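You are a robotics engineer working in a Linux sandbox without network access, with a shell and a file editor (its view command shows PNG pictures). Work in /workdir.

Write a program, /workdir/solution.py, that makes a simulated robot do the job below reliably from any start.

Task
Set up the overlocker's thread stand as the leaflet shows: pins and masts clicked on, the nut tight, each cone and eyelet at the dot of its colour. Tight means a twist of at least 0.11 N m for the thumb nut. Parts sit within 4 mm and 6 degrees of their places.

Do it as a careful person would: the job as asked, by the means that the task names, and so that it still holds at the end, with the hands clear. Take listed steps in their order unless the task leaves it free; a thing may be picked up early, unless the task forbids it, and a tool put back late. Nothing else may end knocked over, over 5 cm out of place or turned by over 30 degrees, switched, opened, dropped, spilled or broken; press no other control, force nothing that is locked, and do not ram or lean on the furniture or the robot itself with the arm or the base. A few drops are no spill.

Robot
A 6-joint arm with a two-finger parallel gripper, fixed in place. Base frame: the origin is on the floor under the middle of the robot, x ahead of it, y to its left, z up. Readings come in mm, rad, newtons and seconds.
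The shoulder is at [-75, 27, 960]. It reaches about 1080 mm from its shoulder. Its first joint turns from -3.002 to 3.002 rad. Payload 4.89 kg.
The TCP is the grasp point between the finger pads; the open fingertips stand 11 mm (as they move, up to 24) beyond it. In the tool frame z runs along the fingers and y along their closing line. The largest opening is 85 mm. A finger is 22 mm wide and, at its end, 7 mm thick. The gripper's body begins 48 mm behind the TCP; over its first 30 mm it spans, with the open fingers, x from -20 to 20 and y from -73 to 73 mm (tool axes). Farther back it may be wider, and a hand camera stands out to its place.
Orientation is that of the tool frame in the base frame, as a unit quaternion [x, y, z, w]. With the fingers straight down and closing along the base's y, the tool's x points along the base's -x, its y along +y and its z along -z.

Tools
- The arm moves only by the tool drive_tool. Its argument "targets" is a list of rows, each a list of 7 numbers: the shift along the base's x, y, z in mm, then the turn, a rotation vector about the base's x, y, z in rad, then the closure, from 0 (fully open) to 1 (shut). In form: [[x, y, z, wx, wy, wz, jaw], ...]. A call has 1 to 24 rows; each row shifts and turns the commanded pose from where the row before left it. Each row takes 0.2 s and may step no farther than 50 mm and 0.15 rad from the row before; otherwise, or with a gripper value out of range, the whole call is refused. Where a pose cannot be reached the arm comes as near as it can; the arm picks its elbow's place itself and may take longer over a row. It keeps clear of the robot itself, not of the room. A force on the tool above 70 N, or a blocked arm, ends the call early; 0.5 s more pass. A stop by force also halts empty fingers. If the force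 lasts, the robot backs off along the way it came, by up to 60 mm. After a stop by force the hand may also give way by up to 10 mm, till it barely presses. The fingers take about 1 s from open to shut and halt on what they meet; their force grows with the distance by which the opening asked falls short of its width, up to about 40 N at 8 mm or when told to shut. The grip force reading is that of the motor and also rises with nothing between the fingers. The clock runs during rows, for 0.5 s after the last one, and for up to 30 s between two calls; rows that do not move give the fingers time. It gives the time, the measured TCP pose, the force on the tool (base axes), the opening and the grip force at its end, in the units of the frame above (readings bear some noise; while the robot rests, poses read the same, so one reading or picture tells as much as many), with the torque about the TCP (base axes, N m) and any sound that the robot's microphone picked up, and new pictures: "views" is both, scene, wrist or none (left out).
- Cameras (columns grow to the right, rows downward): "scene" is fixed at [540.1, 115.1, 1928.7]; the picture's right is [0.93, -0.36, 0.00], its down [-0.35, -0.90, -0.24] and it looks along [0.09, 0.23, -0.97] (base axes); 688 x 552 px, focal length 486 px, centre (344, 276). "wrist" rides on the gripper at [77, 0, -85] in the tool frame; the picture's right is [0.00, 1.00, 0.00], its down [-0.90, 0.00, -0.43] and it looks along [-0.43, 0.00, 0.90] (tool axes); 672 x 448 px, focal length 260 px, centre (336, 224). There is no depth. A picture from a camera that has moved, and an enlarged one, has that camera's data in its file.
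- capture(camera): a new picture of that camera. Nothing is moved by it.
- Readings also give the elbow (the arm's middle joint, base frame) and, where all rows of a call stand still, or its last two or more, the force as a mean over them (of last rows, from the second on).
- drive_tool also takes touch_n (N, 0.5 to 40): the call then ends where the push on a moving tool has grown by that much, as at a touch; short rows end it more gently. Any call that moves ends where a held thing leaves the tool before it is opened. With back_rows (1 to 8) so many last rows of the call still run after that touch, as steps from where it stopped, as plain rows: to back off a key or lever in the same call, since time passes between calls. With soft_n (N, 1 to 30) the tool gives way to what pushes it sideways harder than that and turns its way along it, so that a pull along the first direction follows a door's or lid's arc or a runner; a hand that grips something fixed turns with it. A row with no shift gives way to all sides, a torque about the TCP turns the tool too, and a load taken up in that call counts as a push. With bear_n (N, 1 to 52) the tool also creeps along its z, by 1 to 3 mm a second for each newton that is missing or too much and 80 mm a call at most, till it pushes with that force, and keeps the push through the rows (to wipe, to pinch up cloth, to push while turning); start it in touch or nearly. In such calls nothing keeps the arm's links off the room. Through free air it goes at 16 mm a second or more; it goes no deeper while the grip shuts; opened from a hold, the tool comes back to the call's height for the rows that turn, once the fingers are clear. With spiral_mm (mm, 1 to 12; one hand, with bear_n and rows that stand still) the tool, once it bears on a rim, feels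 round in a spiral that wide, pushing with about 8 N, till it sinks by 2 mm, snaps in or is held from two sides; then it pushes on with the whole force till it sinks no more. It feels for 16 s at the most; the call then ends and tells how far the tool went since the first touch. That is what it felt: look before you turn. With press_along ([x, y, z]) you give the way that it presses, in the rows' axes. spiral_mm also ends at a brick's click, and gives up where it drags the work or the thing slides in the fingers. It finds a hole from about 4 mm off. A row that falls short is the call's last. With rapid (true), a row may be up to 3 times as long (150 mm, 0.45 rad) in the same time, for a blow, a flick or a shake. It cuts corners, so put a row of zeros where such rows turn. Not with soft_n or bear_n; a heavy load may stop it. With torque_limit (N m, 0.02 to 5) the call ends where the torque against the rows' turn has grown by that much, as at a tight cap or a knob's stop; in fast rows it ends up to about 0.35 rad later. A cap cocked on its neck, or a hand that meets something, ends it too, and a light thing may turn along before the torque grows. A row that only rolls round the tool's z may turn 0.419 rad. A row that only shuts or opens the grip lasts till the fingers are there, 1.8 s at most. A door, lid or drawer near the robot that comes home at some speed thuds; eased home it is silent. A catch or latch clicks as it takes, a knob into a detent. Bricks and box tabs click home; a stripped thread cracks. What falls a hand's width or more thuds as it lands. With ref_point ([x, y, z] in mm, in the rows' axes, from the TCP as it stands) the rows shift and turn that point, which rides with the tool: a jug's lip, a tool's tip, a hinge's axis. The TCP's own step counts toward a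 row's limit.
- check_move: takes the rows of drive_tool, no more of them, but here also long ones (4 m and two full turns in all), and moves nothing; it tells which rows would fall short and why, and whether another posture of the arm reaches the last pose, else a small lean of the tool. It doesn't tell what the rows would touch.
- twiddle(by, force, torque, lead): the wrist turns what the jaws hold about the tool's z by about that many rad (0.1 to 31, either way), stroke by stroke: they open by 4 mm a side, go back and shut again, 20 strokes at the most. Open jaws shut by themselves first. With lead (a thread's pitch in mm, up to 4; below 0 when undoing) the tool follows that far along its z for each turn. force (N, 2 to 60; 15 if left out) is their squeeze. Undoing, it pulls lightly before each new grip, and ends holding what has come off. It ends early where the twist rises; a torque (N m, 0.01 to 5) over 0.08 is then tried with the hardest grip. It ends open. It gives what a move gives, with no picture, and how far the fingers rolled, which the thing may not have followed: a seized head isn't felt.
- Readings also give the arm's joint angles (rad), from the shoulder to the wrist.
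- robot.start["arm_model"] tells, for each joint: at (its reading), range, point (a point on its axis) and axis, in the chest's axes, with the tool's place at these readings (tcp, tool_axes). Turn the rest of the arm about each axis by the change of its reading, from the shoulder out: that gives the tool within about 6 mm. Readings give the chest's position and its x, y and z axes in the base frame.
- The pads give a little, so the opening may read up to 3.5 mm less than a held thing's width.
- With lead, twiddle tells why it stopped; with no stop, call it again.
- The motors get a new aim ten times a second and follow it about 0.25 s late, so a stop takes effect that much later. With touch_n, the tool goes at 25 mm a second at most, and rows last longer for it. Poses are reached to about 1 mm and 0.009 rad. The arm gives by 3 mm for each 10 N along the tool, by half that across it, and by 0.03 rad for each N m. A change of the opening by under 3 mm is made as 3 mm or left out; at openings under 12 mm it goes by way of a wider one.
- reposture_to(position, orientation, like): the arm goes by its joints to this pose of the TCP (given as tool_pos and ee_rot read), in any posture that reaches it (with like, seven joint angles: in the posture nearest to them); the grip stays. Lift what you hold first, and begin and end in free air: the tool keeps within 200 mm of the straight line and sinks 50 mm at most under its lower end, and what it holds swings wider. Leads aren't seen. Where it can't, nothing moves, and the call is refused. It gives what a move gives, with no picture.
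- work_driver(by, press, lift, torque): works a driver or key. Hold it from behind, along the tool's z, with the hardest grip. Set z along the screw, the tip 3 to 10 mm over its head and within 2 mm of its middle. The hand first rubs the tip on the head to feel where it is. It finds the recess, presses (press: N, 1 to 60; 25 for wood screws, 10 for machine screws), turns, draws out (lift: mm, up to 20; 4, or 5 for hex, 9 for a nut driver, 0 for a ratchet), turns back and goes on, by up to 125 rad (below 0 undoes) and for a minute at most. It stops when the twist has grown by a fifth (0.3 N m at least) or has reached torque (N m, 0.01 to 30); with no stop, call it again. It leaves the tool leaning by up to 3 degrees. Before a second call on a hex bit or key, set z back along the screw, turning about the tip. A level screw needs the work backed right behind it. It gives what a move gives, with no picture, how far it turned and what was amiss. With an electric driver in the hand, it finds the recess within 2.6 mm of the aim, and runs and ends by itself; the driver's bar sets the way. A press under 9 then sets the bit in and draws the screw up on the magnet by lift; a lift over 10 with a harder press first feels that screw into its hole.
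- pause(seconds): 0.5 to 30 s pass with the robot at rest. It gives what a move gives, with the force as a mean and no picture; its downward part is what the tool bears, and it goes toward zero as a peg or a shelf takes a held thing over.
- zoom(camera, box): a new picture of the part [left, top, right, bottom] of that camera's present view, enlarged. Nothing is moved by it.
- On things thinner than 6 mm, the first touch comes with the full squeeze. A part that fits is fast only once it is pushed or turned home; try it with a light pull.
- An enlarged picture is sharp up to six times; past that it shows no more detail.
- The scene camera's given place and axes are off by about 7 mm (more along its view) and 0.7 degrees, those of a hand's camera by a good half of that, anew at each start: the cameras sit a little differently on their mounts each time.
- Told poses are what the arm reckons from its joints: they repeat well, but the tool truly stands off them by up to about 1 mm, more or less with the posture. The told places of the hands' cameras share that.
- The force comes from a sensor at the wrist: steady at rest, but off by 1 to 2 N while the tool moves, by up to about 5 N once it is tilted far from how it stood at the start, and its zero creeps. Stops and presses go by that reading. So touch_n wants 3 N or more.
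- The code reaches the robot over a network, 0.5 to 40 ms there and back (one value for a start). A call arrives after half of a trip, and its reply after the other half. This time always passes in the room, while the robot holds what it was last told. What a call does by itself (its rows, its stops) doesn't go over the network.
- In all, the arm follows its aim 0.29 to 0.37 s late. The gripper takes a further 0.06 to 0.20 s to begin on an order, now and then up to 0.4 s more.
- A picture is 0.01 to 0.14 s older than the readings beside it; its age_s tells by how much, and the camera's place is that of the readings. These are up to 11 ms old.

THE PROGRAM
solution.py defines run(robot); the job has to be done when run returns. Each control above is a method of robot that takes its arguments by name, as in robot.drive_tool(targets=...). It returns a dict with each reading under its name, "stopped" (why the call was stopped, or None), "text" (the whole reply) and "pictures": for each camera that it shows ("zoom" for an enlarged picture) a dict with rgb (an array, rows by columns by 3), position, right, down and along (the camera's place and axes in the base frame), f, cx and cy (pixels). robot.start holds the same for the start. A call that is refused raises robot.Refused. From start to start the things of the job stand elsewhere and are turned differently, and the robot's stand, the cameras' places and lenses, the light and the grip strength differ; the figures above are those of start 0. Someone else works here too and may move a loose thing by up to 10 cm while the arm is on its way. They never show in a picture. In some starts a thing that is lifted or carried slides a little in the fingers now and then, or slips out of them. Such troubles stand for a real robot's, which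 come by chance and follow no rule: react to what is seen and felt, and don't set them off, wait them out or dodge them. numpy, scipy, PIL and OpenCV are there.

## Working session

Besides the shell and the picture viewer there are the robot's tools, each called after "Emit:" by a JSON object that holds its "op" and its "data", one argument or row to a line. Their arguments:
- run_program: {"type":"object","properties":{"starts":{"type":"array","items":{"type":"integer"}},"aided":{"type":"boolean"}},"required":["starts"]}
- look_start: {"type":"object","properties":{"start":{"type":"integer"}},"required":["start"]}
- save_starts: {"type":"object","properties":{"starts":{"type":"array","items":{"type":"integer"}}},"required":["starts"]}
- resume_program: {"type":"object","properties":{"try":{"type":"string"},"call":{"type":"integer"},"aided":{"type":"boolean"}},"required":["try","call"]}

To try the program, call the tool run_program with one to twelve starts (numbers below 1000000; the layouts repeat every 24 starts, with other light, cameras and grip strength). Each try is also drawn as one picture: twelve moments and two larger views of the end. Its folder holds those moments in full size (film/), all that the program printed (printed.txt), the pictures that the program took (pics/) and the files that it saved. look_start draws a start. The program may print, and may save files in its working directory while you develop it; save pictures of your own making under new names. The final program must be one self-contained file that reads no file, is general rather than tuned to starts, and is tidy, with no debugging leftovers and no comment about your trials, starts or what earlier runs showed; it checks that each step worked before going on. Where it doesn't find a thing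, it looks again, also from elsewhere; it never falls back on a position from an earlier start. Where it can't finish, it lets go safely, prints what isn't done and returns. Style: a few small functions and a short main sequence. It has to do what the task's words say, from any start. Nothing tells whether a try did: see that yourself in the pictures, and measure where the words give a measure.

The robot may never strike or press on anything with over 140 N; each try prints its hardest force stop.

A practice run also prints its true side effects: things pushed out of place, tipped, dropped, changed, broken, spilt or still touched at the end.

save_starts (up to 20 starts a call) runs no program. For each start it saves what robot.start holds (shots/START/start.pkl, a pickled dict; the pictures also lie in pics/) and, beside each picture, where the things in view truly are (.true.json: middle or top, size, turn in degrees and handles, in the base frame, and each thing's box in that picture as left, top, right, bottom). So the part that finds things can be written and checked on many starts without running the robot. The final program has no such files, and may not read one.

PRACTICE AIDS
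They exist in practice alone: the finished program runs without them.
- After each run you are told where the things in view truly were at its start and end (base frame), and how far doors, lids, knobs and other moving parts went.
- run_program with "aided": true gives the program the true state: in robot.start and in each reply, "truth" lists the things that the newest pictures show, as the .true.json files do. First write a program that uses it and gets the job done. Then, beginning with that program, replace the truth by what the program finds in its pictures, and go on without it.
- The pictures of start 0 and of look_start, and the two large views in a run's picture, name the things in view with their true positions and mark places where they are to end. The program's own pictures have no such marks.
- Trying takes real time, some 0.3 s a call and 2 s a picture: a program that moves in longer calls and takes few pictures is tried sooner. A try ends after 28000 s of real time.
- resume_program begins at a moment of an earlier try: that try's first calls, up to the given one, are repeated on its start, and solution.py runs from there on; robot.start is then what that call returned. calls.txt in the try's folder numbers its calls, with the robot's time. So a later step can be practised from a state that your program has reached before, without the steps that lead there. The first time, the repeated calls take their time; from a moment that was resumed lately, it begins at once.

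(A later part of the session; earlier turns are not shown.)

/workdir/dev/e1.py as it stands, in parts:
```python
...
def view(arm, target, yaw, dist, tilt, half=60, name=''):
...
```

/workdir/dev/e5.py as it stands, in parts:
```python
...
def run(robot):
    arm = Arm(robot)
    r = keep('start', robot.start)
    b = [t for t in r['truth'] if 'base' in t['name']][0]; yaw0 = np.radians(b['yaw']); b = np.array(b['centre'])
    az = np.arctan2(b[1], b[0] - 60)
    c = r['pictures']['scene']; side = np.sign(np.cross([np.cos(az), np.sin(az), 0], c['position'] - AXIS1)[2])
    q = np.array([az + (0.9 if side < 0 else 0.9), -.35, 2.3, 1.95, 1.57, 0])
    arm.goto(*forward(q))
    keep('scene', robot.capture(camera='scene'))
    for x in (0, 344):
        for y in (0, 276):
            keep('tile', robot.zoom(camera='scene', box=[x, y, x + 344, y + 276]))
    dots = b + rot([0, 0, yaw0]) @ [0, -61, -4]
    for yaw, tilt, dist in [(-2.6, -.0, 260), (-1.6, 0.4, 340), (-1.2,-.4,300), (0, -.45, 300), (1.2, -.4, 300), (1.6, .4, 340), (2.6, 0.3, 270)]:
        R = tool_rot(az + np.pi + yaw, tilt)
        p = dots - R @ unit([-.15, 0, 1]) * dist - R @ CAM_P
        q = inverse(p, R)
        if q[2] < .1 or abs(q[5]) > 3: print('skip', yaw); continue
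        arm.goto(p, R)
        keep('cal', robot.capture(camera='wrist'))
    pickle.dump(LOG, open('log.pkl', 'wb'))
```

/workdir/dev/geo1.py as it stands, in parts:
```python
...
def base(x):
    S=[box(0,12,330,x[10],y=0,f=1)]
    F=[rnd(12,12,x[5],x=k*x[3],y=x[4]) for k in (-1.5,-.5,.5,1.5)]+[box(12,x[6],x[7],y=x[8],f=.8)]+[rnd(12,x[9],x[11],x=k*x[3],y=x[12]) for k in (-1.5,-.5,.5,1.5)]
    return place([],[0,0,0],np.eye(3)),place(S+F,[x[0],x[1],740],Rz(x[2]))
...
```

View /workdir/pics/a.png

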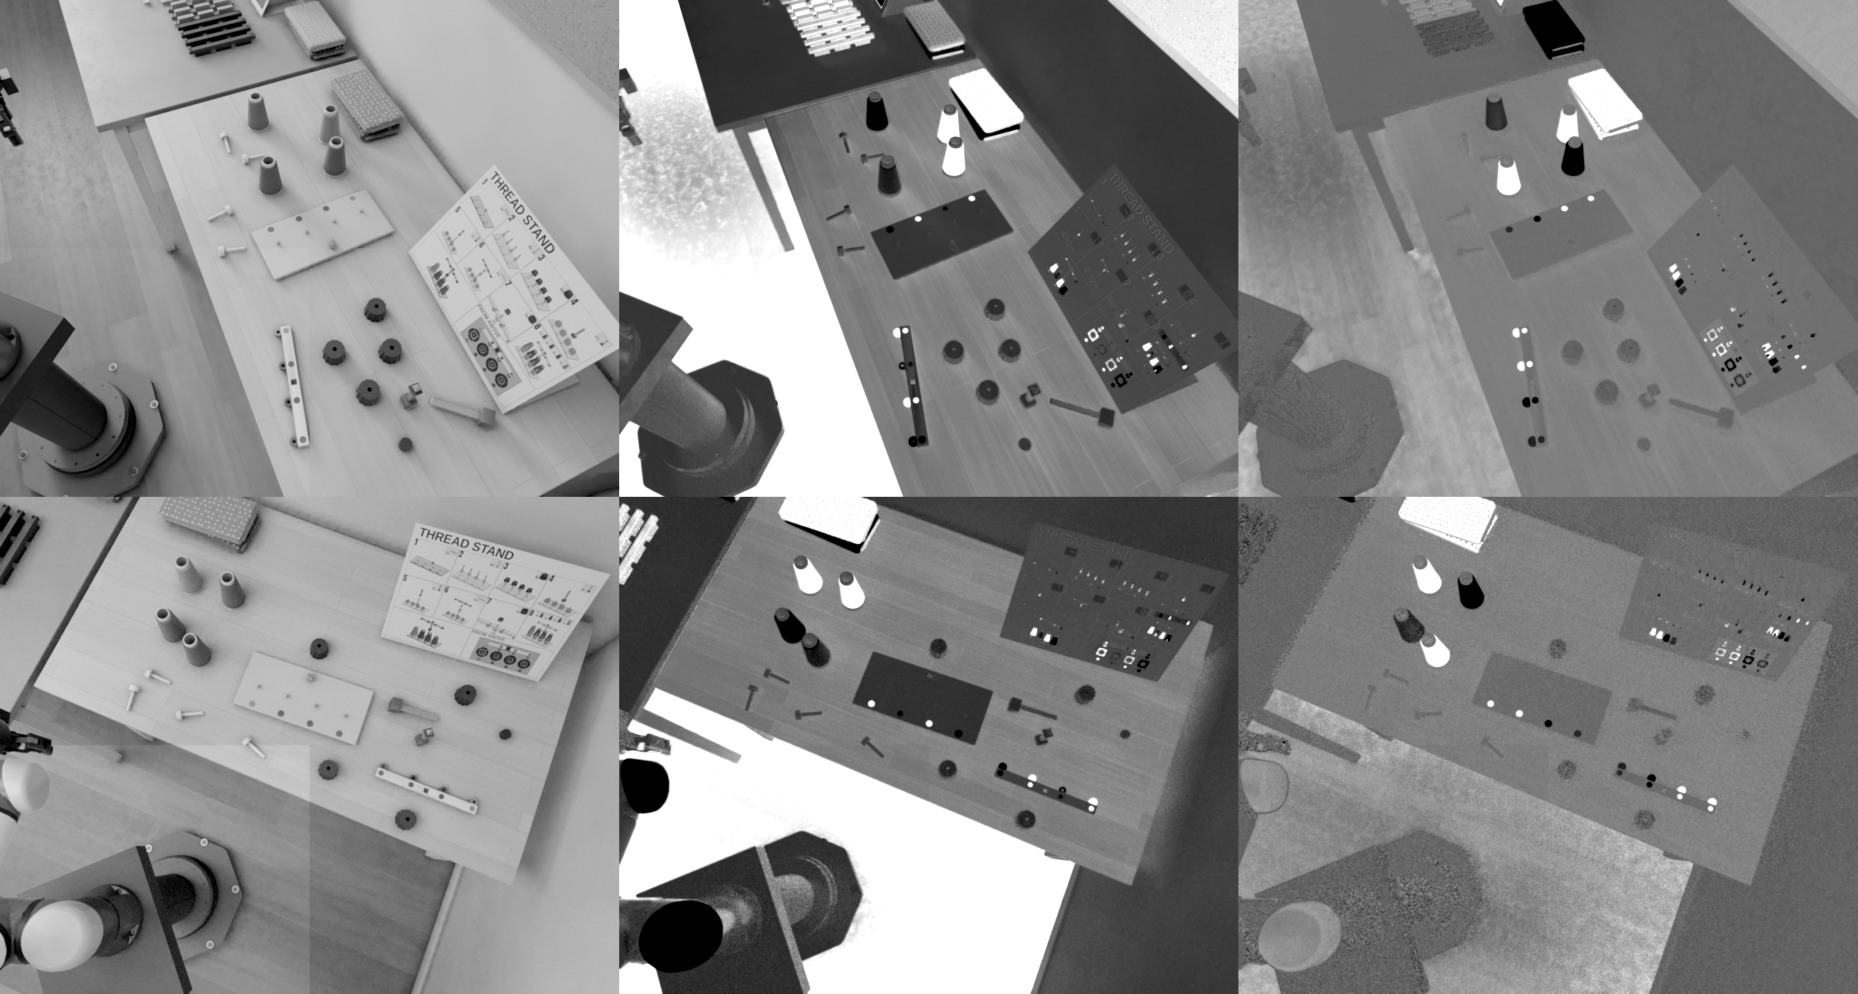

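```bash
mkdir -p /workdir/src; cd /workdir; cat > src/a_core.py <<'EOF'
"""Assembles the overlocker's thread stand in the order of its leaflet.

Lengths are in mm and angles in rad; poses are 4 x 4 matrices in the robot's base frame.
"""
from dataclasses import dataclass, field
from functools import cached_property
from itertools import product

import cv2
import numpy as np
from scipy.optimize import least_squares
from scipy.spatial.transform import Rotation

# ---------------------------------------------------------------- geometry

EX, EY, UP = np.eye(3)
DEG = np.pi / 180


class Setback(Exception):
    """A step did not work out and has to be taken up again."""


def dot(a, b):
    return (a * b).sum(-1)


def norm(v):
    return np.linalg.norm(v, axis=-1)


def unit(v):
    return v / np.maximum(norm(v), 1e-9)[..., None]


def frame(position, axes=np.eye(3)):
    position = np.asarray(position, float)
    pose = np.zeros(np.broadcast_shapes(position.shape[:-1], axes.shape[:-2]) + (4, 4))
    pose[..., :3, :3], pose[..., :3, 3], pose[..., 3, 3] = axes, position, 1
    return pose


def turn(axis, angle=1.0):
    return frame([0, 0, 0], Rotation.from_rotvec(np.multiply.outer(angle, axis)).as_matrix())


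def twist(step):
    """The pose for a shift and a rotation vector, given as six numbers."""
    step = np.asarray(step, float)
    return frame(step[..., :3], Rotation.from_rotvec(step[..., 3:]).as_matrix())


def apply(pose, points):
    return points @ np.swapaxes(pose[..., :3, :3], -1, -2) + pose[..., None, :3, 3]


def between(start, goal):
    """The shift and rotation vector, in base axes, that take one pose to another."""
    spin = Rotation.from_matrix(goal[:3, :3] @ start[:3, :3].T).as_rotvec()
    return np.r_[goal[:3, 3] - start[:3, 3], spin]


def raised(pose, height):
    return frame(np.multiply.outer(height, UP)) @ pose


def segment_distance(points, a, b):
    along = np.clip(dot(points - a, b - a) / dot(b - a, b - a), 0, 1)
    return norm(points - a - along[..., None] * (b - a))


inv = np.linalg.inv

# ---------------------------------------------------------------- the robot

SHOULDER = np.array([60.0, 0.0, 960.0])
UPPER_ARM, FOREARM, SIDESTEP, WRIST, HAND = 425.0, 392.0, 134.0, 100.0, 242.1
JOINT_LOW = np.array([-2.9, -1.2, 0.10, 0.4, 0.3, -3.0])
JOINT_HIGH = np.array([2.9, 1.9, 2.75, 4.5, 2.84, 3.0])
CAMERA = frame([77, 0, -85]) @ turn(EY, -25.45 * DEG) @ turn(UP, 90 * DEG)
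FULL_OPENING = 85.0


def skeleton(joints):
    """The elbow, the three wrist joints and the tool's pose at these joint angles."""
    swivel, shoulder, elbow, pitch, lean, roll = np.moveaxis(joints, -1, 0)[..., None]
    out = np.cos(swivel) * EX + np.sin(swivel) * EY
    left = np.cross(UP, out)
    bend = SHOULDER + UPPER_ARM * (np.sin(shoulder) * out + np.cos(shoulder) * UP)
    first = bend + FOREARM * (np.sin(shoulder + elbow) * out + np.cos(shoulder + elbow) * UP)
    link = np.cos(pitch - shoulder - elbow) * out + np.sin(pitch - shoulder - elbow) * UP
    z = np.sin(lean) * np.cross(left, link) + np.cos(lean) * left
    x = -np.cos(roll) * link - np.sin(roll) * np.cross(z, link)
    second = first + SIDESTEP * left
    third = second + WRIST * link
    return bend, first, second, third, frame(third + HAND * z, np.stack([x, np.cross(z, x), z], -1))


def joints_for(pose):
    """Joint angles, elbow up, for tool poses; out of reach, the elbow comes out straight."""
    x, z = pose[..., :3, 0], pose[..., :3, 2]
    wrist = pose[..., :3, 3] - HAND * z - SHOULDER
    swivel = np.arctan2(wrist[..., 1], wrist[..., 0])
    swivel = swivel - np.arcsin(np.minimum(SIDESTEP / norm(wrist[..., :2]), 1))
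    out = np.stack([np.cos(swivel), np.sin(swivel), 0 * swivel], -1)
    left = np.cross(UP, out)
    link = unit(np.cross(z, left))
    ahead, above = dot(wrist - WRIST * link, out), dot(wrist - WRIST * link, UP)
    stretch = (ahead ** 2 + above ** 2 - UPPER_ARM ** 2 - FOREARM ** 2) / (2 * UPPER_ARM * FOREARM)
    elbow = np.arccos(np.clip(stretch, -1, 1))
    shoulder = np.arctan2(ahead, above)
    shoulder = shoulder - np.arctan2(FOREARM * np.sin(elbow), UPPER_ARM + FOREARM * np.cos(elbow))
    pitch = shoulder + elbow + np.arctan2(link[..., 2], dot(link, out))
    lean = np.arccos(np.clip(dot(z, left), -1, 1))
    roll = np.arctan2(-dot(x, np.cross(z, link)), -dot(x, link))
    return np.stack([swivel, shoulder, elbow, pitch, lean, roll], -1)


def fingertip(opening):
    """How far the fingertips stand beyond the TCP; their linkage swings them forward as they shut."""
    return np.sqrt(57.15 ** 2 - (opening / 2 - 5.2) ** 2) - 32.8


def hand_boxes(opening):
    """Lower and upper corners, in the tool frame, of the fingers, the palm and what is fixed to it."""
    y, z = opening / 2, fingertip(opening)
    finger = np.array([[[-11, y, z - 38], [11, y + 7, z]],
                       [[-8, y + 7, z - 40], [8, y + 14, z - 6]],
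                       [[-19, y, -50], [19, y + 30, z - 39]],
                       [[-15, 30, -92], [15, 63 + y / 4, -36]]])
    rest = np.array([[[-20, -44, -96], [20, 44, -47]],
                     [[35, -13, -122], [95, 13, -80]],
                     [[-54, -20, -117], [-31, 20, -79]]])
    return np.concatenate([finger, np.sort(finger * [1, -1, 1], axis=1), rest])


def box_corners(boxes):
    return np.stack([boxes[:, pick, [0, 1, 2]] for pick in product((0, 1), repeat=3)], 1)


# ---------------------------------------------------------------- the parts


@dataclass
class Solid:
    """A convex piece of a part: a lower and an upper outline; a flat mark where the two coincide."""
    colour: str
    rims: np.ndarray

    @property
    def corners(self):
        return self.rims.reshape(-1, 3)

    def surface(self, spacing=7.0):
        """Points spread over the sides and the top."""
        loop = np.concatenate([self.rims, self.rims[:, :1]], 1)
        run = np.r_[0, np.cumsum(norm(np.diff(loop[0], axis=0)))]
        stops = np.linspace(0, run[-1], int(run[-1] / spacing) + 5)
        low, high = (np.stack([np.interp(stops, run, c) for c in rim.T], 1) for rim in loop)
        middle = self.rims[1].mean(0)
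        sides = np.linspace(low, high, int(norm(high - low).max() / spacing) + 2)
        top = np.linspace(high, 0 * high + middle, int(norm(high - middle).min() / (2 * spacing)) + 2)
        return np.concatenate([sides, top]).reshape(-1, 3)


def round_solid(colour, z0, z1, r0, r1=None, x=0.0, y=0.0):
    a = np.linspace(0, 2 * np.pi, 48, endpoint=False)
    return Solid(colour, np.array([np.c_[x + r * np.cos(a), y + r * np.sin(a), 0 * a + z]
                                   for r, z in ((r0, z0), (r1 or r0, z1))]))


def box_solid(colour, z0, z1, length, width=None, y=0.0, bevel=0.6):
    a, b = length / 2, (width or length) / 2
    half = np.array([[a, b - bevel], [a - bevel, b], [bevel - a, b], [-a, b - bevel]])
    outline = np.r_[half, -half] + [0, y]
    return Solid(colour, np.array([np.c_[outline, np.full(8, z)] for z in (z0, z1)]))


@dataclass(eq=False)
class Part:
    """A kind of part. Its origin is the middle of its foot and its z runs up its axis."""
    name: str
    solids: list
    marks: list = field(default_factory=list)
    sides: int = 0            # ways round in which it fits; 0 for any
    rests: tuple = (0,)       # tilts of its axis, in degrees, at which it stays on the table
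    grips: tuple = ()         # height on the axis and width, for each place to hold it by
    depth: float = 0.0        # how far it goes on after it first meets its seat
    push: float = 0.0         # N, to send it home
    clicks: bool = False

    @cached_property
    def points(self):
        return np.concatenate([solid.surface() for solid in self.solids])

    @cached_property
    def middle(self):
        return UP * self.points[:, 2].max() / 2

    @cached_property
    def radius(self):
        return norm(self.points - self.middle).max()

    def resting(self, tilt, level):
        """Its pose at rest on a level, with its middle over the origin."""
        pose = turn(EY, tilt * DEG) @ frame(-self.middle)
        return raised(pose, level - apply(pose, self.points)[:, 2].min())

    def spins(self, step=15):
        return turn(UP, np.arange(0, 360, 360 / self.sides if self.sides else step) * DEG)


ROW = {"yellow": -117.0, "green": -39.0, "red": 39.0, "blue": 117.0}
PLATE, STUD_Y, POST_Y, DOT_Y = 12.0, -13.0, 51.0, -61.0

BASE = Part("base", [box_solid("grey", 0, PLATE, 330, 149.5, bevel=2), box_solid("metal", PLATE, 33, 14, y=POST_Y)]
            + [round_solid("metal", PLATE, 20, 4, x=x, y=STUD_Y) for x in ROW.values()],
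            [round_solid(colour, PLATE, PLATE, 8.6, x=x, y=DOT_Y) for colour, x in ROW.items()], sides=1)
PIN = Part("spool pin", [round_solid("white", 0, 11, 12), round_solid("white", 11, 12, 12, 11),
                         round_solid("white", 12, 64.5, 4), round_solid("white", 64.5, 66, 4, 2.6)],
           rests=(0, 98.5), grips=((42, 8), (34, 8)), depth=8, push=25, clicks=True)
HOLDER = Part("cone holder", [round_solid("black", 0, 32, 25.6, 21.8)],
              rests=(0, 97, 180), grips=((17, 48),), depth=54, push=8)
MAST = Part("long mast", [box_solid("slate", 0, 28, 32, bevel=1), box_solid("metal", 28, 125, 12)],
            sides=4, rests=(0, 95.8), grips=((100, 12), (75, 12), (50, 12)), depth=21, push=28, clicks=True)
EXTENSION = Part("mast extension", [box_solid("slate", 0, 25, 26, bevel=1), box_solid("metal", 25, 83, 12),
                                    box_solid("slate", 83, 89, 22), box_solid("metal", 89, 100, 11.6),
                                    round_solid("metal", 100, 112, 2.9)],
                 sides=4, rests=(0, 91.8), grips=((72, 22), (55, 12)), depth=20, push=28, clicks=True)
BAR = Part("guide bar", [box_solid("white", 0, 12, 256, 20.5)]
           + [round_solid(colour, 0, 11.5, 8.8, x=x, y=-17) for colour, x in ROW.items()],
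           [round_solid(colour, 12, 12, 6.9, x=x) for colour, x in ROW.items()]
           + [box_solid("hole", 12, 12, 12.5, bevel=0.1)], sides=1, grips=((6, 20),), depth=11, push=8)
NUT = Part("thumb nut", [round_solid("black", 0, 14, 12.8)], rests=(0, 90), grips=((7, 26),), depth=11, push=6)
CONES = {colour: Part(f"{colour} cone",
                      [round_solid(colour, 7, 96, 32, 21.5), round_solid(colour, 96, 101, 21.5, 17),
                       round_solid("card", 0, 7, 31), round_solid("card", 101, 110, 16)],
                      rests=(0, 96.7), grips=((88, 47), (65, 52)), depth=32, push=6) for colour in ROW}


@dataclass(eq=False)
class Thing:
    """One part in the room, with its pose as last seen."""
    part: Part
    pose: np.ndarray
    fitted: bool = False

    @property
    def points(self):
        return apply(self.pose, self.part.points)

    @property
    def middle(self):
        return apply(self.pose, self.part.middle)[0]

    @property
    def upright(self):
        return self.pose[2, 2] > 0.9


EOF
cat > src/b_vision.py <<'EOF'
# ---------------------------------------------------------------- seeing

# Mean and spread of (brightness, red over blue, green over both), as logarithms and against the wood.
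COLOURS = {"wood": ((-0.05, 0.0, 0.0), (0.22, 0.04, 0.02)),
           "white": ((0.15, -0.14, -0.03), (0.2, 0.04, 0.02)),
           "grey": ((0.05, -0.25, -0.03), (0.18, 0.04, 0.02)),
           "metal": ((-0.4, -0.15, -0.04), (0.25, 0.08, 0.03)),
           "slate": ((-0.85, -0.24, -0.03), (0.22, 0.1, 0.04)),
           "black": ((-1.3, -0.17, -0.03), (0.35, 0.12, 0.05)),
           "red": ((-0.75, 0.95, -0.6), (0.45, 0.35, 0.2)),
           "green": ((-0.8, -0.5, 0.55), (0.45, 0.3, 0.2)),
           "blue": ((-0.65, -1.2, -0.1), (0.45, 0.35, 0.12)),
           "yellow": ((-0.45, 1.15, 0.5), (0.45, 0.4, 0.2)),
           "other": ((-0.4, 0.3, 0.0), (0.7, 0.6, 0.3))}
FAINT = ("metal", "card", "hole")


def colour_features(rgb, blur):
    red, green, blue = cv2.split(np.log(cv2.GaussianBlur(rgb.astype(np.float32), (0, 0), blur) + 4))
    return np.dstack([(red + green + blue) / 3, red - blue, green - (red + blue) / 2])


def sample(image, pixels):
    x, y = np.moveaxis(pixels.astype(np.float32), -1, 0)
    return cv2.remap(image, x, y, cv2.INTER_LINEAR)


def fill(mask, pixels, value=1):
    hull = cv2.convexHull(np.clip(pixels * 16, -1e6, 1e6).astype(np.int32))
    cv2.fillConvexPoly(mask, hull, value, cv2.LINE_8, 4)


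def grown(mask, pixels):
    size = 2 * int(round(pixels)) + 1
    return cv2.dilate(mask, cv2.getStructuringElement(cv2.MORPH_ELLIPSE, (size, size)))


class View:
    """A picture with its camera; mount corrects the camera's told pose."""

    def __init__(self, picture, mount=np.eye(4)):
        self.rgb, self.f = picture["rgb"], picture["f"]
        self.centre = np.array([picture["cx"], picture["cy"]]) - 0.5
        self.told = frame(picture["position"], np.array([picture[k] for k in ("right", "down", "along")]).T)
        self.pose = self.told @ mount
        self.size = np.array(self.rgb.shape[1::-1])
        self.hidden = np.zeros(self.rgb.shape[:2], np.uint8)

    def local(self, points):
        return (points - self.pose[:3, 3]) @ self.pose[:3, :3]

    def project(self, points):
        local = self.local(points)
        return self.f * local[..., :2] / np.maximum(local[..., 2:], 1) + self.centre

    def scale(self, point):
        """Pixels for each mm at this point."""
        return self.f / max(self.local(point)[2], 1)

    def cast(self, points, level):
        """Where the rays through these points meet a level."""
        rays = points - self.pose[:3, 3]
        return self.pose[:3, 3] + rays * (level - self.pose[2, 3]) / np.minimum(rays[..., 2:], -1e-3)

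    def hide(self, shapes):
        """Marks what these convex shapes cover as being of no use."""
        for corners in shapes:
            if self.local(corners)[:, 2].min() > 5:
                fill(self.hidden, self.project(corners))
        self.hidden = grown(self.hidden, 2 + self.f / 200)
        return self


def shapes_of(things):
    return [apply(thing.pose, solid.corners) for thing in things for solid in thing.part.solids]


def outline(view, part, pose, marks_only=False):
    """Visible points of the part's outline (part frame), their normals in the picture and their weights."""
    solids = [] if marks_only else part.solids[:1 if part is BASE else None]
    cover = np.zeros_like(view.hidden)
    for solid in solids:
        fill(cover, view.project(apply(pose, solid.corners)))
    found = []
    for solid, is_mark in [(s, False) for s in solids] + [(s, True) for s in part.marks]:
        pixels = view.project(apply(pose, solid.corners))
        ring = cv2.convexHull(pixels.astype(np.float32), returnPoints=False)[:, 0]
        ring = np.r_[ring, ring[0]]
        run = np.r_[0, np.cumsum(norm(np.diff(pixels[ring], axis=0)))]
        stops = np.arange(0, run[-1], max(1.5 if is_mark else 4, run[-1] / 200))
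        points = np.stack([np.interp(stops, run, c) for c in solid.corners[ring].T], 1)
        normals = unit(np.diff(pixels[ring], axis=0))[np.searchsorted(run, stops, "right") - 1, ::-1] * [1, -1]
        pixels = view.project(apply(pose, points))
        good = (pixels > 6).all(1) & (pixels < view.size - 6).all(1) & (sample(view.hidden, pixels[None])[0] == 0)
        if not is_mark:
            good &= sample(cover, (pixels + 3 * normals)[None])[0] == 0
        weights = np.full(len(points), 0.3 if solid.colour in FAINT else 1.0)
        found.append((points[good], normals[good], weights[good]))
    return [np.concatenate(column) for column in zip(*found)]


def edge_field(view, blur):
    """The picture's colour gradients, scaled so that a faint but true edge measures about 1."""
    features = colour_features(view.rgb, blur) * np.float32([1, 2.5, 2.5])
    return [cv2.Sobel(features, -1, *order, scale=blur * 5) for order in ((1, 0), (0, 1))]


def outline_scores(view, part, pose, trials, blur):
    """How well, up to 1, edges in the picture run along the outline at each of the trial poses."""
    points, normals, weights = outline(view, part, pose)
    if len(points) < 25:
        return np.zeros(len(trials))
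    gx, gy = edge_field(view, blur)
    directions = np.dstack([dot(gx, gx) - dot(gy, gy), 2 * dot(gx, gy)]) / (dot(gx, gx) + dot(gy, gy) + 1)[..., None]
    wanted = np.c_[normals[:, 0] ** 2 - normals[:, 1] ** 2, 2 * normals.prod(1)] * (weights / weights.sum())[:, None]
    seen = sample(directions, view.project(apply(trials, points)))
    return np.einsum("tpk,pk->t", seen, wanted)


def edge_matches(view, part, pose, reach, marks_only=False):
    """For each outline point, the strongest edge within reach (pixels) along its normal."""
    points, normals, weights = outline(view, part, pose, marks_only)
    if not len(points):
        return points, normals, normals, weights
    steps = np.linspace(-reach, reach, 33)
    line = view.project(apply(pose, points))[:, None] + normals[:, None] * steps[:, None]
    gx, gy = (sample(gradient, line) for gradient in edge_field(view, 1.0))
    strength = norm(gx * normals[:, :1, None] + gy * normals[:, 1:, None])
    peaks = (strength / np.maximum(strength.max(1, keepdims=True), 1e-6)) ** 16
    targets = (line * peaks[..., None]).sum(1) / np.maximum(peaks.sum(1), 1e-6)[:, None]
    return points, normals, targets, weights * np.minimum(strength.max(1) / 2, 1)


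def misfit(view, pose, matches):
    points, normals, targets, weights = matches
    return dot(view.project(apply(pose, points)) - targets, normals) * weights


def locate(view, part, pose, pivot, spread, marks_only=False):
    """Fits the part's outline to the picture and returns the pose and its score.

    The part may shift along and turn about the axes of pivot by up to the six numbers in spread.
    """
    scale = view.scale(apply(pose, part.middle)[0])
    spread = np.array(spread, float)
    free = np.flatnonzero(spread)
    lever = np.array([1, 1, 1] + [part.radius] * 3)
    grid = max(1.2, 1.5 / scale, (np.prod(2 * (spread * lever)[free]) / 4000) ** (1 / len(free)))
    steps = np.array(list(product(*(np.linspace(-s, s, 2 * int(n) + 1) * (n >= 1)
                                    for s, n in zip(spread, spread * lever / grid)))))
    moved = lambda step: pivot @ twist(step) @ inv(pivot) @ pose
    scores = outline_scores(view, part, pose, moved(steps), max(1.0, 0.4 * grid * scale))
    step = steps[np.argmax(scores - 0.03 * norm(steps[:, free] / spread[free]))]

    def residuals(values, matches):
        step[free] = values
        return np.r_[misfit(view, moved(step), matches), values / spread[free]]

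    for reach in (1.5 * grid, grid, 0.6, 0.4):
        matches = edge_matches(view, part, moved(step), max(reach * scale, 2.5), marks_only)
        step[free] = least_squares(residuals, step[free], args=(matches,), loss="cauchy",
                                   f_scale=max(reach * scale / 4, 0.5), x_scale=spread[free]).x
    pose = moved(step)
    return pose, outline_scores(view, part, pose, pose[None], max(1.0, 0.35 * scale))[0]


class Ground:
    """A picture laid out on the table's level, with each cell's likelihood of each colour."""

    def __init__(self, view, level, corner, size, wood, cell=1.5):
        self.view, self.level, self.corner, self.cell = view, level, np.array(corner[:2]), cell
        columns, rows = (np.array(size[:2]) / cell).astype(int)
        places = self.place(np.stack(np.meshgrid(np.arange(columns), np.arange(rows)), -1))
        pixels = view.project(places)
        self.seen = (pixels > 1).all(-1) & (pixels < view.size - 2).all(-1) & (sample(view.hidden, pixels) == 0)
        blur = max(0.7, 0.4 * cell * view.scale(places[rows // 2, columns // 2]))
        features = sample(colour_features(view.rgb, blur), pixels)
        relative = features - self.wood_field(features, np.float32(wood))
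        odds = [np.exp(-dot(off, off) / 2) / np.sqrt(np.prod(spread, dtype=np.float32)) + 1e-12
                for mean, spread in COLOURS.values() for off in [(relative - np.float32(mean)) / np.float32(spread)]]
        self.colours = dict(zip(COLOURS, odds / sum(odds)))
        self.wood = self.colours["wood"] * self.seen > 0.5
        self.colours["dark"] = self.colours["black"] + self.colours["slate"]
        self.colours["bare"] = self.colours["wood"].copy()
        self.blank(~self.seen)

    def wood_field(self, features, wood):
        """The colour that bare wood has at each cell, under the light that falls there."""
        shrink = int(12 / self.cell)
        coarse, seen = features[::shrink, ::shrink], self.seen[::shrink, ::shrink]
        alike = seen & (abs(coarse - wood)[..., 1:] < (0.09, 0.05)).all(-1)
        local = np.median(coarse[alike], 0) if alike.sum() > 20 else wood
        for _ in range(6):
            bare = np.float32(seen & (abs(coarse - local) < (0.35, 0.05, 0.03)).all(-1))[..., None]
            spread = cv2.GaussianBlur(np.dstack([coarse * bare, bare]), (0, 0), 4)
            local = (spread[..., :3] + 0.02 * local) / (spread[..., 3:] + 0.02)
        return cv2.resize(local, features.shape[1::-1])

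    def place(self, cells):
        return np.concatenate([self.corner + self.cell * cells, np.full(cells.shape[:-1] + (1,), self.level)], -1)

    def cells(self, points):
        return (self.view.cast(points, self.level)[..., :2] - self.corner) / self.cell

    def mask(self, shapes, margin=0.0):
        mask = np.zeros(self.seen.shape, np.uint8)
        for corners in shapes:
            fill(mask, self.cells(corners))
        return grown(mask, margin / self.cell) > 0

    def blank(self, mask):
        """Lets these cells speak neither for nor against any part."""
        for likelihood in self.colours.values():
            likelihood[mask] = 0.45

    def explain(self, thing):
        """Takes a known thing out of the search; the base's plate then counts as bare ground."""
        if thing.part is BASE:
            plate = self.mask(shapes_of([thing]), 4)
            self.colours["bare"][plate] = np.minimum(self.colours["bare"] + self.colours["grey"], 1)[plate]
            self.blank(self.mask([apply(thing.pose, s.corners) for s in BASE.solids[1:] + BASE.marks], 3))
        else:
            self.blank(self.mask(shapes_of([thing]), 2))


def match_colours(ground, part, pose, reach=12):
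    """Slides the part's coloured silhouette about near a pose; returns the best score and pose."""
    layers = [(solid.colour, ground.cells(apply(pose, solid.corners))) for solid in part.solids + part.marks]
    every = np.concatenate([cells for _, cells in layers])
    low, slack = np.floor(every.min(0)).astype(int) - 5, int(reach / ground.cell)
    size = np.ceil(every.max(0)).astype(int) + 5 - low
    if (low < slack).any() or (low + size + slack > ground.seen.shape[::-1]).any():
        return 0.0, pose
    names = list(dict.fromkeys(colour for colour, _ in layers))
    labels = np.zeros(size[::-1], np.uint8)
    for colour, cells in layers:
        fill(labels, cells - low, names.index(colour) + 1)
    body = np.uint8(labels > 0)
    templates = [(name, labels == k + 1, 0.4 if name in FAINT else 1.0) for k, name in enumerate(names)
                 if name in COLOURS and (name != "metal" or part is MAST)]
    templates.append(("bare", grown(body, 4) > grown(body, 1), 0.7 * sum(weight for *_, weight in templates)))
    window = np.s_[low[1] - slack:low[1] + size[1] + slack, low[0] - slack:low[0] + size[0] + slack]
    score = sum(weight * cv2.matchTemplate(ground.colours["dark" if name in ("black", "slate") else name][window],
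                                           np.float32(mask / max(mask.sum(), 1)), cv2.TM_CCORR)
                for name, mask, weight in templates) / sum(weight for *_, weight in templates)
    _, best, _, cell = cv2.minMaxLoc(score)
    return best, frame(np.r_[(np.array(cell) - slack) * ground.cell, 0]) @ pose


def find(ground, part, base=None):
    """The best scoring pose of the part at rest, as score and pose, tried at each patch of its colour."""
    anchor = part.marks[2] if part.marks else part.solids[0]
    likelihood = ground.colours["dark" if anchor.colour in ("black", "slate") else anchor.colour]
    depth = cv2.distanceTransform(np.uint8(likelihood > 0.5), cv2.DIST_L2, 5) * ground.cell
    depth = cv2.GaussianBlur(depth, (0, 0), 2)
    girth = np.ptp(anchor.corners[:, 0]) / 2
    peaks = (depth >= grown(depth, 10 / ground.cell)) & (depth > 0.25 * girth) & (depth < 1.7 * girth + 4)
    company = cv2.blur(ground.colours["bare"] + ground.colours["grey"] * (part is BASE), (int(110 / ground.cell),) * 2)
    seeds = cv2.connectedComponentsWithStats(np.uint8(peaks & (company > 0.35)))[3][1:]
    found = [(0.0, None)]
    for seed, tilt in product(ground.place(seeds), part.rests):
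        on_plate = base is not None and (abs(apply(inv(base.pose), seed)[0, :2]) < (165, 75)).all()
        rest = part.resting(tilt, ground.level + PLATE * on_plate)
        spot = apply(rest, anchor.corners.mean(0))[0]
        pivot = frame(ground.view.cast(seed, spot[2]) * [1, 1, 0])
        trial = lambda yaw: match_colours(ground, part, pivot @ turn(UP, yaw * DEG) @ frame(spot * [-1, -1, 0]) @ rest)
        step = 5 if part.marks else 12
        span = 360 if tilt % 180 else 360 / part.sides if part.sides else 1
        yaw = max(np.arange(0, span, step), key=lambda yaw: trial(yaw)[0])
        score, pose = max((trial(yaw + offset) for offset in np.linspace(-0.5, 0.5, 5) * step), key=lambda t: t[0])
        found.append((score - 0.03 * (tilt > 0), pose))
    return sorted(found, key=lambda item: -item[0])


EOF
cat > dev/tv.py <<'EOF'
import pickle,time,sys,glob
exec(open('src/a_core.py').read()+open('src/b_vision.py').read())
np.set_printoptions(precision=2, suppress=True, linewidth=200)
def load(s):
    L=pickle.load(open(f'runs/007_start{s}/log.pkl','rb'))
    full=L[1][1]['pictures']['scene']['rgb']
    t=[r['pictures']['zoom'] for k,r in L if k=='tile']
    q=[full[y:y+276,x:x+344] for x in (0,344) for y in (0,276)]
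    ims=[np.float32(a['rgb'])*(b.mean((0,1))/a['rgb'].mean((0,1))) for a,b in zip(t,q)]
    im=np.hstack([np.vstack(ims[:2]),np.vstack(ims[2:])])
    return L,View(dict(t[0],rgb=im))
def draw(im,view,part,pose,col=(255,0,255)):
    for s in part.solids+part.marks:
        cv2.polylines(im,[cv2.convexHull((view.project(apply(pose,s.corners))*16).astype(np.int32))],True,col,1,cv2.LINE_AA,4)
if __name__=='__main__':
  outs=[]
  for s in map(int,sys.argv[1:]):
    L,v=load(s); t0=time.time()
    h,w=v.rgb.shape[:2]; wood=np.median(colour_features(v.rgb[h//4:-h//4,w//4:-w//4],2).reshape(-1,3),0)
    T=L[1][1]['truth']; C=np.array([t['centre'] for t in T])
    g=Ground(v,740,C.min(0)-250,np.ptp(C,axis=0)+600,wood)
    lab=np.argmax([g.colours[k] for k in COLOURS],0)
    pal=np.uint8([[120,170,200],[255,255,255],[170,170,170],[200,100,200],[90,70,70],[0,0,0],[0,0,255],[0,200,0],[255,0,0],[0,255,255],[0,100,130]])
    print(s,wood,round(time.time()-t0,1))
    im=np.uint8(np.clip(v.rgb[...,::-1],0,255)).copy(); base=None
    for part,n in [(BASE,1)]+[(c,1) for c in CONES.values()]+[(BAR,1),(HOLDER,4),(MAST,1),(EXTENSION,1),(NUT,1),(PIN,4)]:
        t0=time.time(); f=find(g,part,base); acc=[]; rest=[]
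        for sc,pose in f:
            if pose is None: break
            th=Thing(part,pose)
            if any(norm(th.middle-o.middle)<25 for o in acc): continue
            if len(acc)<n:
                acc.append(th); k=np.argmin(norm(C-th.middle)); rest.append(f'{sc:.2f}[{np.degrees(np.arccos(pose[2,2])):.0f}|{norm(C[k]-th.middle):.0f}]'); draw(im,v,part,pose)
            else: rest.append(f'next {sc:.2f}'); break
        for th in acc: g.explain(th)
        if part is BASE: base=acc[0]
        print('  ',part.name,' '.join(rest),len(f),f'{time.time()-t0:.1f}s',end=';')
    print()
    outs.append(np.hstack([cv2.resize(im,(1000,800),interpolation=cv2.INTER_AREA),cv2.resize(pal[lab][::-1],(800,800),interpolation=cv2.INTER_AREA)]))
  cv2.imwrite('pics/a.png',np.vstack(outs[:2]))
EOF
python3 dev/tv.py 2 11 1 3 8 9
```

```text
2 [5.18 0.39 0.03] 0.5
   base 0.73[0|21] next 0.65 4 2.4s;   yellow cone 0.72[0|25] next 0.71 3 0.1s;   green cone 0.76[0|29] next 0.72 3 0.1s;   red cone 0.73[0|37] next 0.69 3 0.1s;   blue cone 0.75[0|40] next 0.74 3 0.1s;   guide bar 0.53[0|9] 3 0.9s;   cone holder 0.85[0|19] 0.84[0|19] 0.84[0|17] 0.84[0|17] next 0.54 40 0.5s;   long mast 0.57[0|89] next 0.57 19 0.5s;   mast extension 0.65[0|17] next 0.58 17 0.3s;   thumb nut 0.57[0|122] next 0.51 15 0.1s;   spool pin 0.54[98|18] 0.53[98|18] 0.52[98|45] 0.48[0|48] next 0.48 25 0.5s;
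11 [4.88 0.29 0.05] 0.5
   base 0.78[0|20] next 0.71 4 2.5s;   yellow cone 0.72[97|36] next 0.69 3 0.1s;   green cone 0.69[0|29] next 0.67 3 0.1s;   red cone 0.68[97|34] next 0.64 3 0.1s;   blue cone 0.72[0|29] next 0.71 3 0.1s;   guide bar 0.61[0|22] 3 1.0s;   cone holder 0.86[0|22] 0.85[0|18] 0.85[0|23] 0.83[0|19] next 0.60 58 0.8s;   long mast 0.67[96|22] next 0.60 29 1.2s;   mast extension 0.70[0|21] next 0.64 29 0.7s;   thumb nut 0.84[0|162] next 0.57 27 0.4s;   spool pin 0.60[0|234] 0.57[98|253] 0.50[98|151] 0.47[0|323] next 0.46 7 0.2s;
1 [5.18 0.24 0.05] 0.4
   base 0.78[0|21] 2 0.8s;   yellow cone 0.72[97|39] next 0.69 3 0.1s;   green cone 0.71[97|37] next 0.68 3 0.1s;   red cone 0.66[97|39] next 0.62 3 0.1s;   blue cone 0.76[97|39] next 0.74 3 0.1s;   guide bar 0.61[0|28] 2 0.5s;   cone holder 0.86[0|22] 0.84[0|21] 0.84[0|19] 0.82[0|21] next 0.60 52 0.7s;   long mast 0.65[96|22] next 0.60 29 1.0s;   mast extension 0.71[0|20] next 0.65 27 0.6s;   thumb nut 0.85[0|98] next 0.50 25 0.3s;   spool pin 0.51[98|146] 0.49[98|119] 0.49[98|108] 0.34[0|112] next 0.33 9 0.2s;
3 [5.04 0.33 0.05] 0.5
   base 0.81[0|7] next 0.47 3 1.7s;   yellow cone 0.66[97|30] next 0.63 3 0.1s;   green cone 0.64[97|29] next 0.62 3 0.1s;   red cone 0.61[97|29] next 0.55 3 0.1s;   blue cone 0.75[0|11] next 0.75 3 0.1s;   guide bar 0.65[0|11] 2 0.5s;   cone holder 0.89[0|18] 0.88[0|13] 0.88[0|12] 0.87[0|13] next 0.56 28 0.4s;   long mast 0.58[96|14] next 0.56 11 0.4s;   mast extension 0.71[0|17] next 0.66 9 0.2s;   thumb nut 0.87[0|96] next 0.51 7 0.1s;   spool pin 0.56[98|217] 0.53[98|213] 0.52[98|178] 0.50[98|155] next 0.40 11 0.2s;
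8 [5.09 0.27 0.04] 0.4
   base 0.79[0|13] next 0.47 3 1.7s;   yellow cone 0.68[97|30] next 0.65 3 0.1s;   green cone 0.68[97|31] next 0.64 3 0.1s;   red cone 0.65[97|30] next 0.59 3 0.1s;   blue cone 0.74[97|30] next 0.73 3 0.1s;   guide bar 0.64[0|17] 2 0.5s;   cone holder 0.86[0|16] 0.86[0|18] 0.85[0|11] 0.84[0|13] next 0.54 46 0.6s;   long mast 0.59[0|12] next 0.57 23 0.7s;   mast extension 0.65[0|101] next 0.65 21 0.4s;   thumb nut 0.54[90|43] next 0.52 19 0.2s;   spool pin 0.52[98|69] 0.50[98|99] 0.37[0|59] 0.35[0|75] next 0.34 11 0.2s;
9 [5.19 0.26 0.05] 0.5
   base 0.78[0|40] next 0.56 3 1.7s;   yellow cone 0.70[97|52] next 0.70 3 0.1s;   green cone 0.72[97|47] next 0.69 3 0.1s;   red cone 0.68[97|46] next 0.62 3 0.1s;   blue cone 0.79[97|45] next 0.77 3 0.1s;   guide bar 0.66[0|43] 3 1.0s;   cone holder 0.87[0|33] 0.86[0|30] 0.86[0|34] 0.86[0|33] next 0.54 67 0.7s;   long mast 0.62[96|36] next 0.59 43 1.0s;   mast extension 0.71[0|32] next 0.64 41 0.7s;   thumb nut 0.84[0|64] next 0.55 39 0.4s;   spool pin 0.55[0|129] 0.55[98|198] 0.54[98|193] 0.54[98|187] next 0.49 9 0.2s;
```

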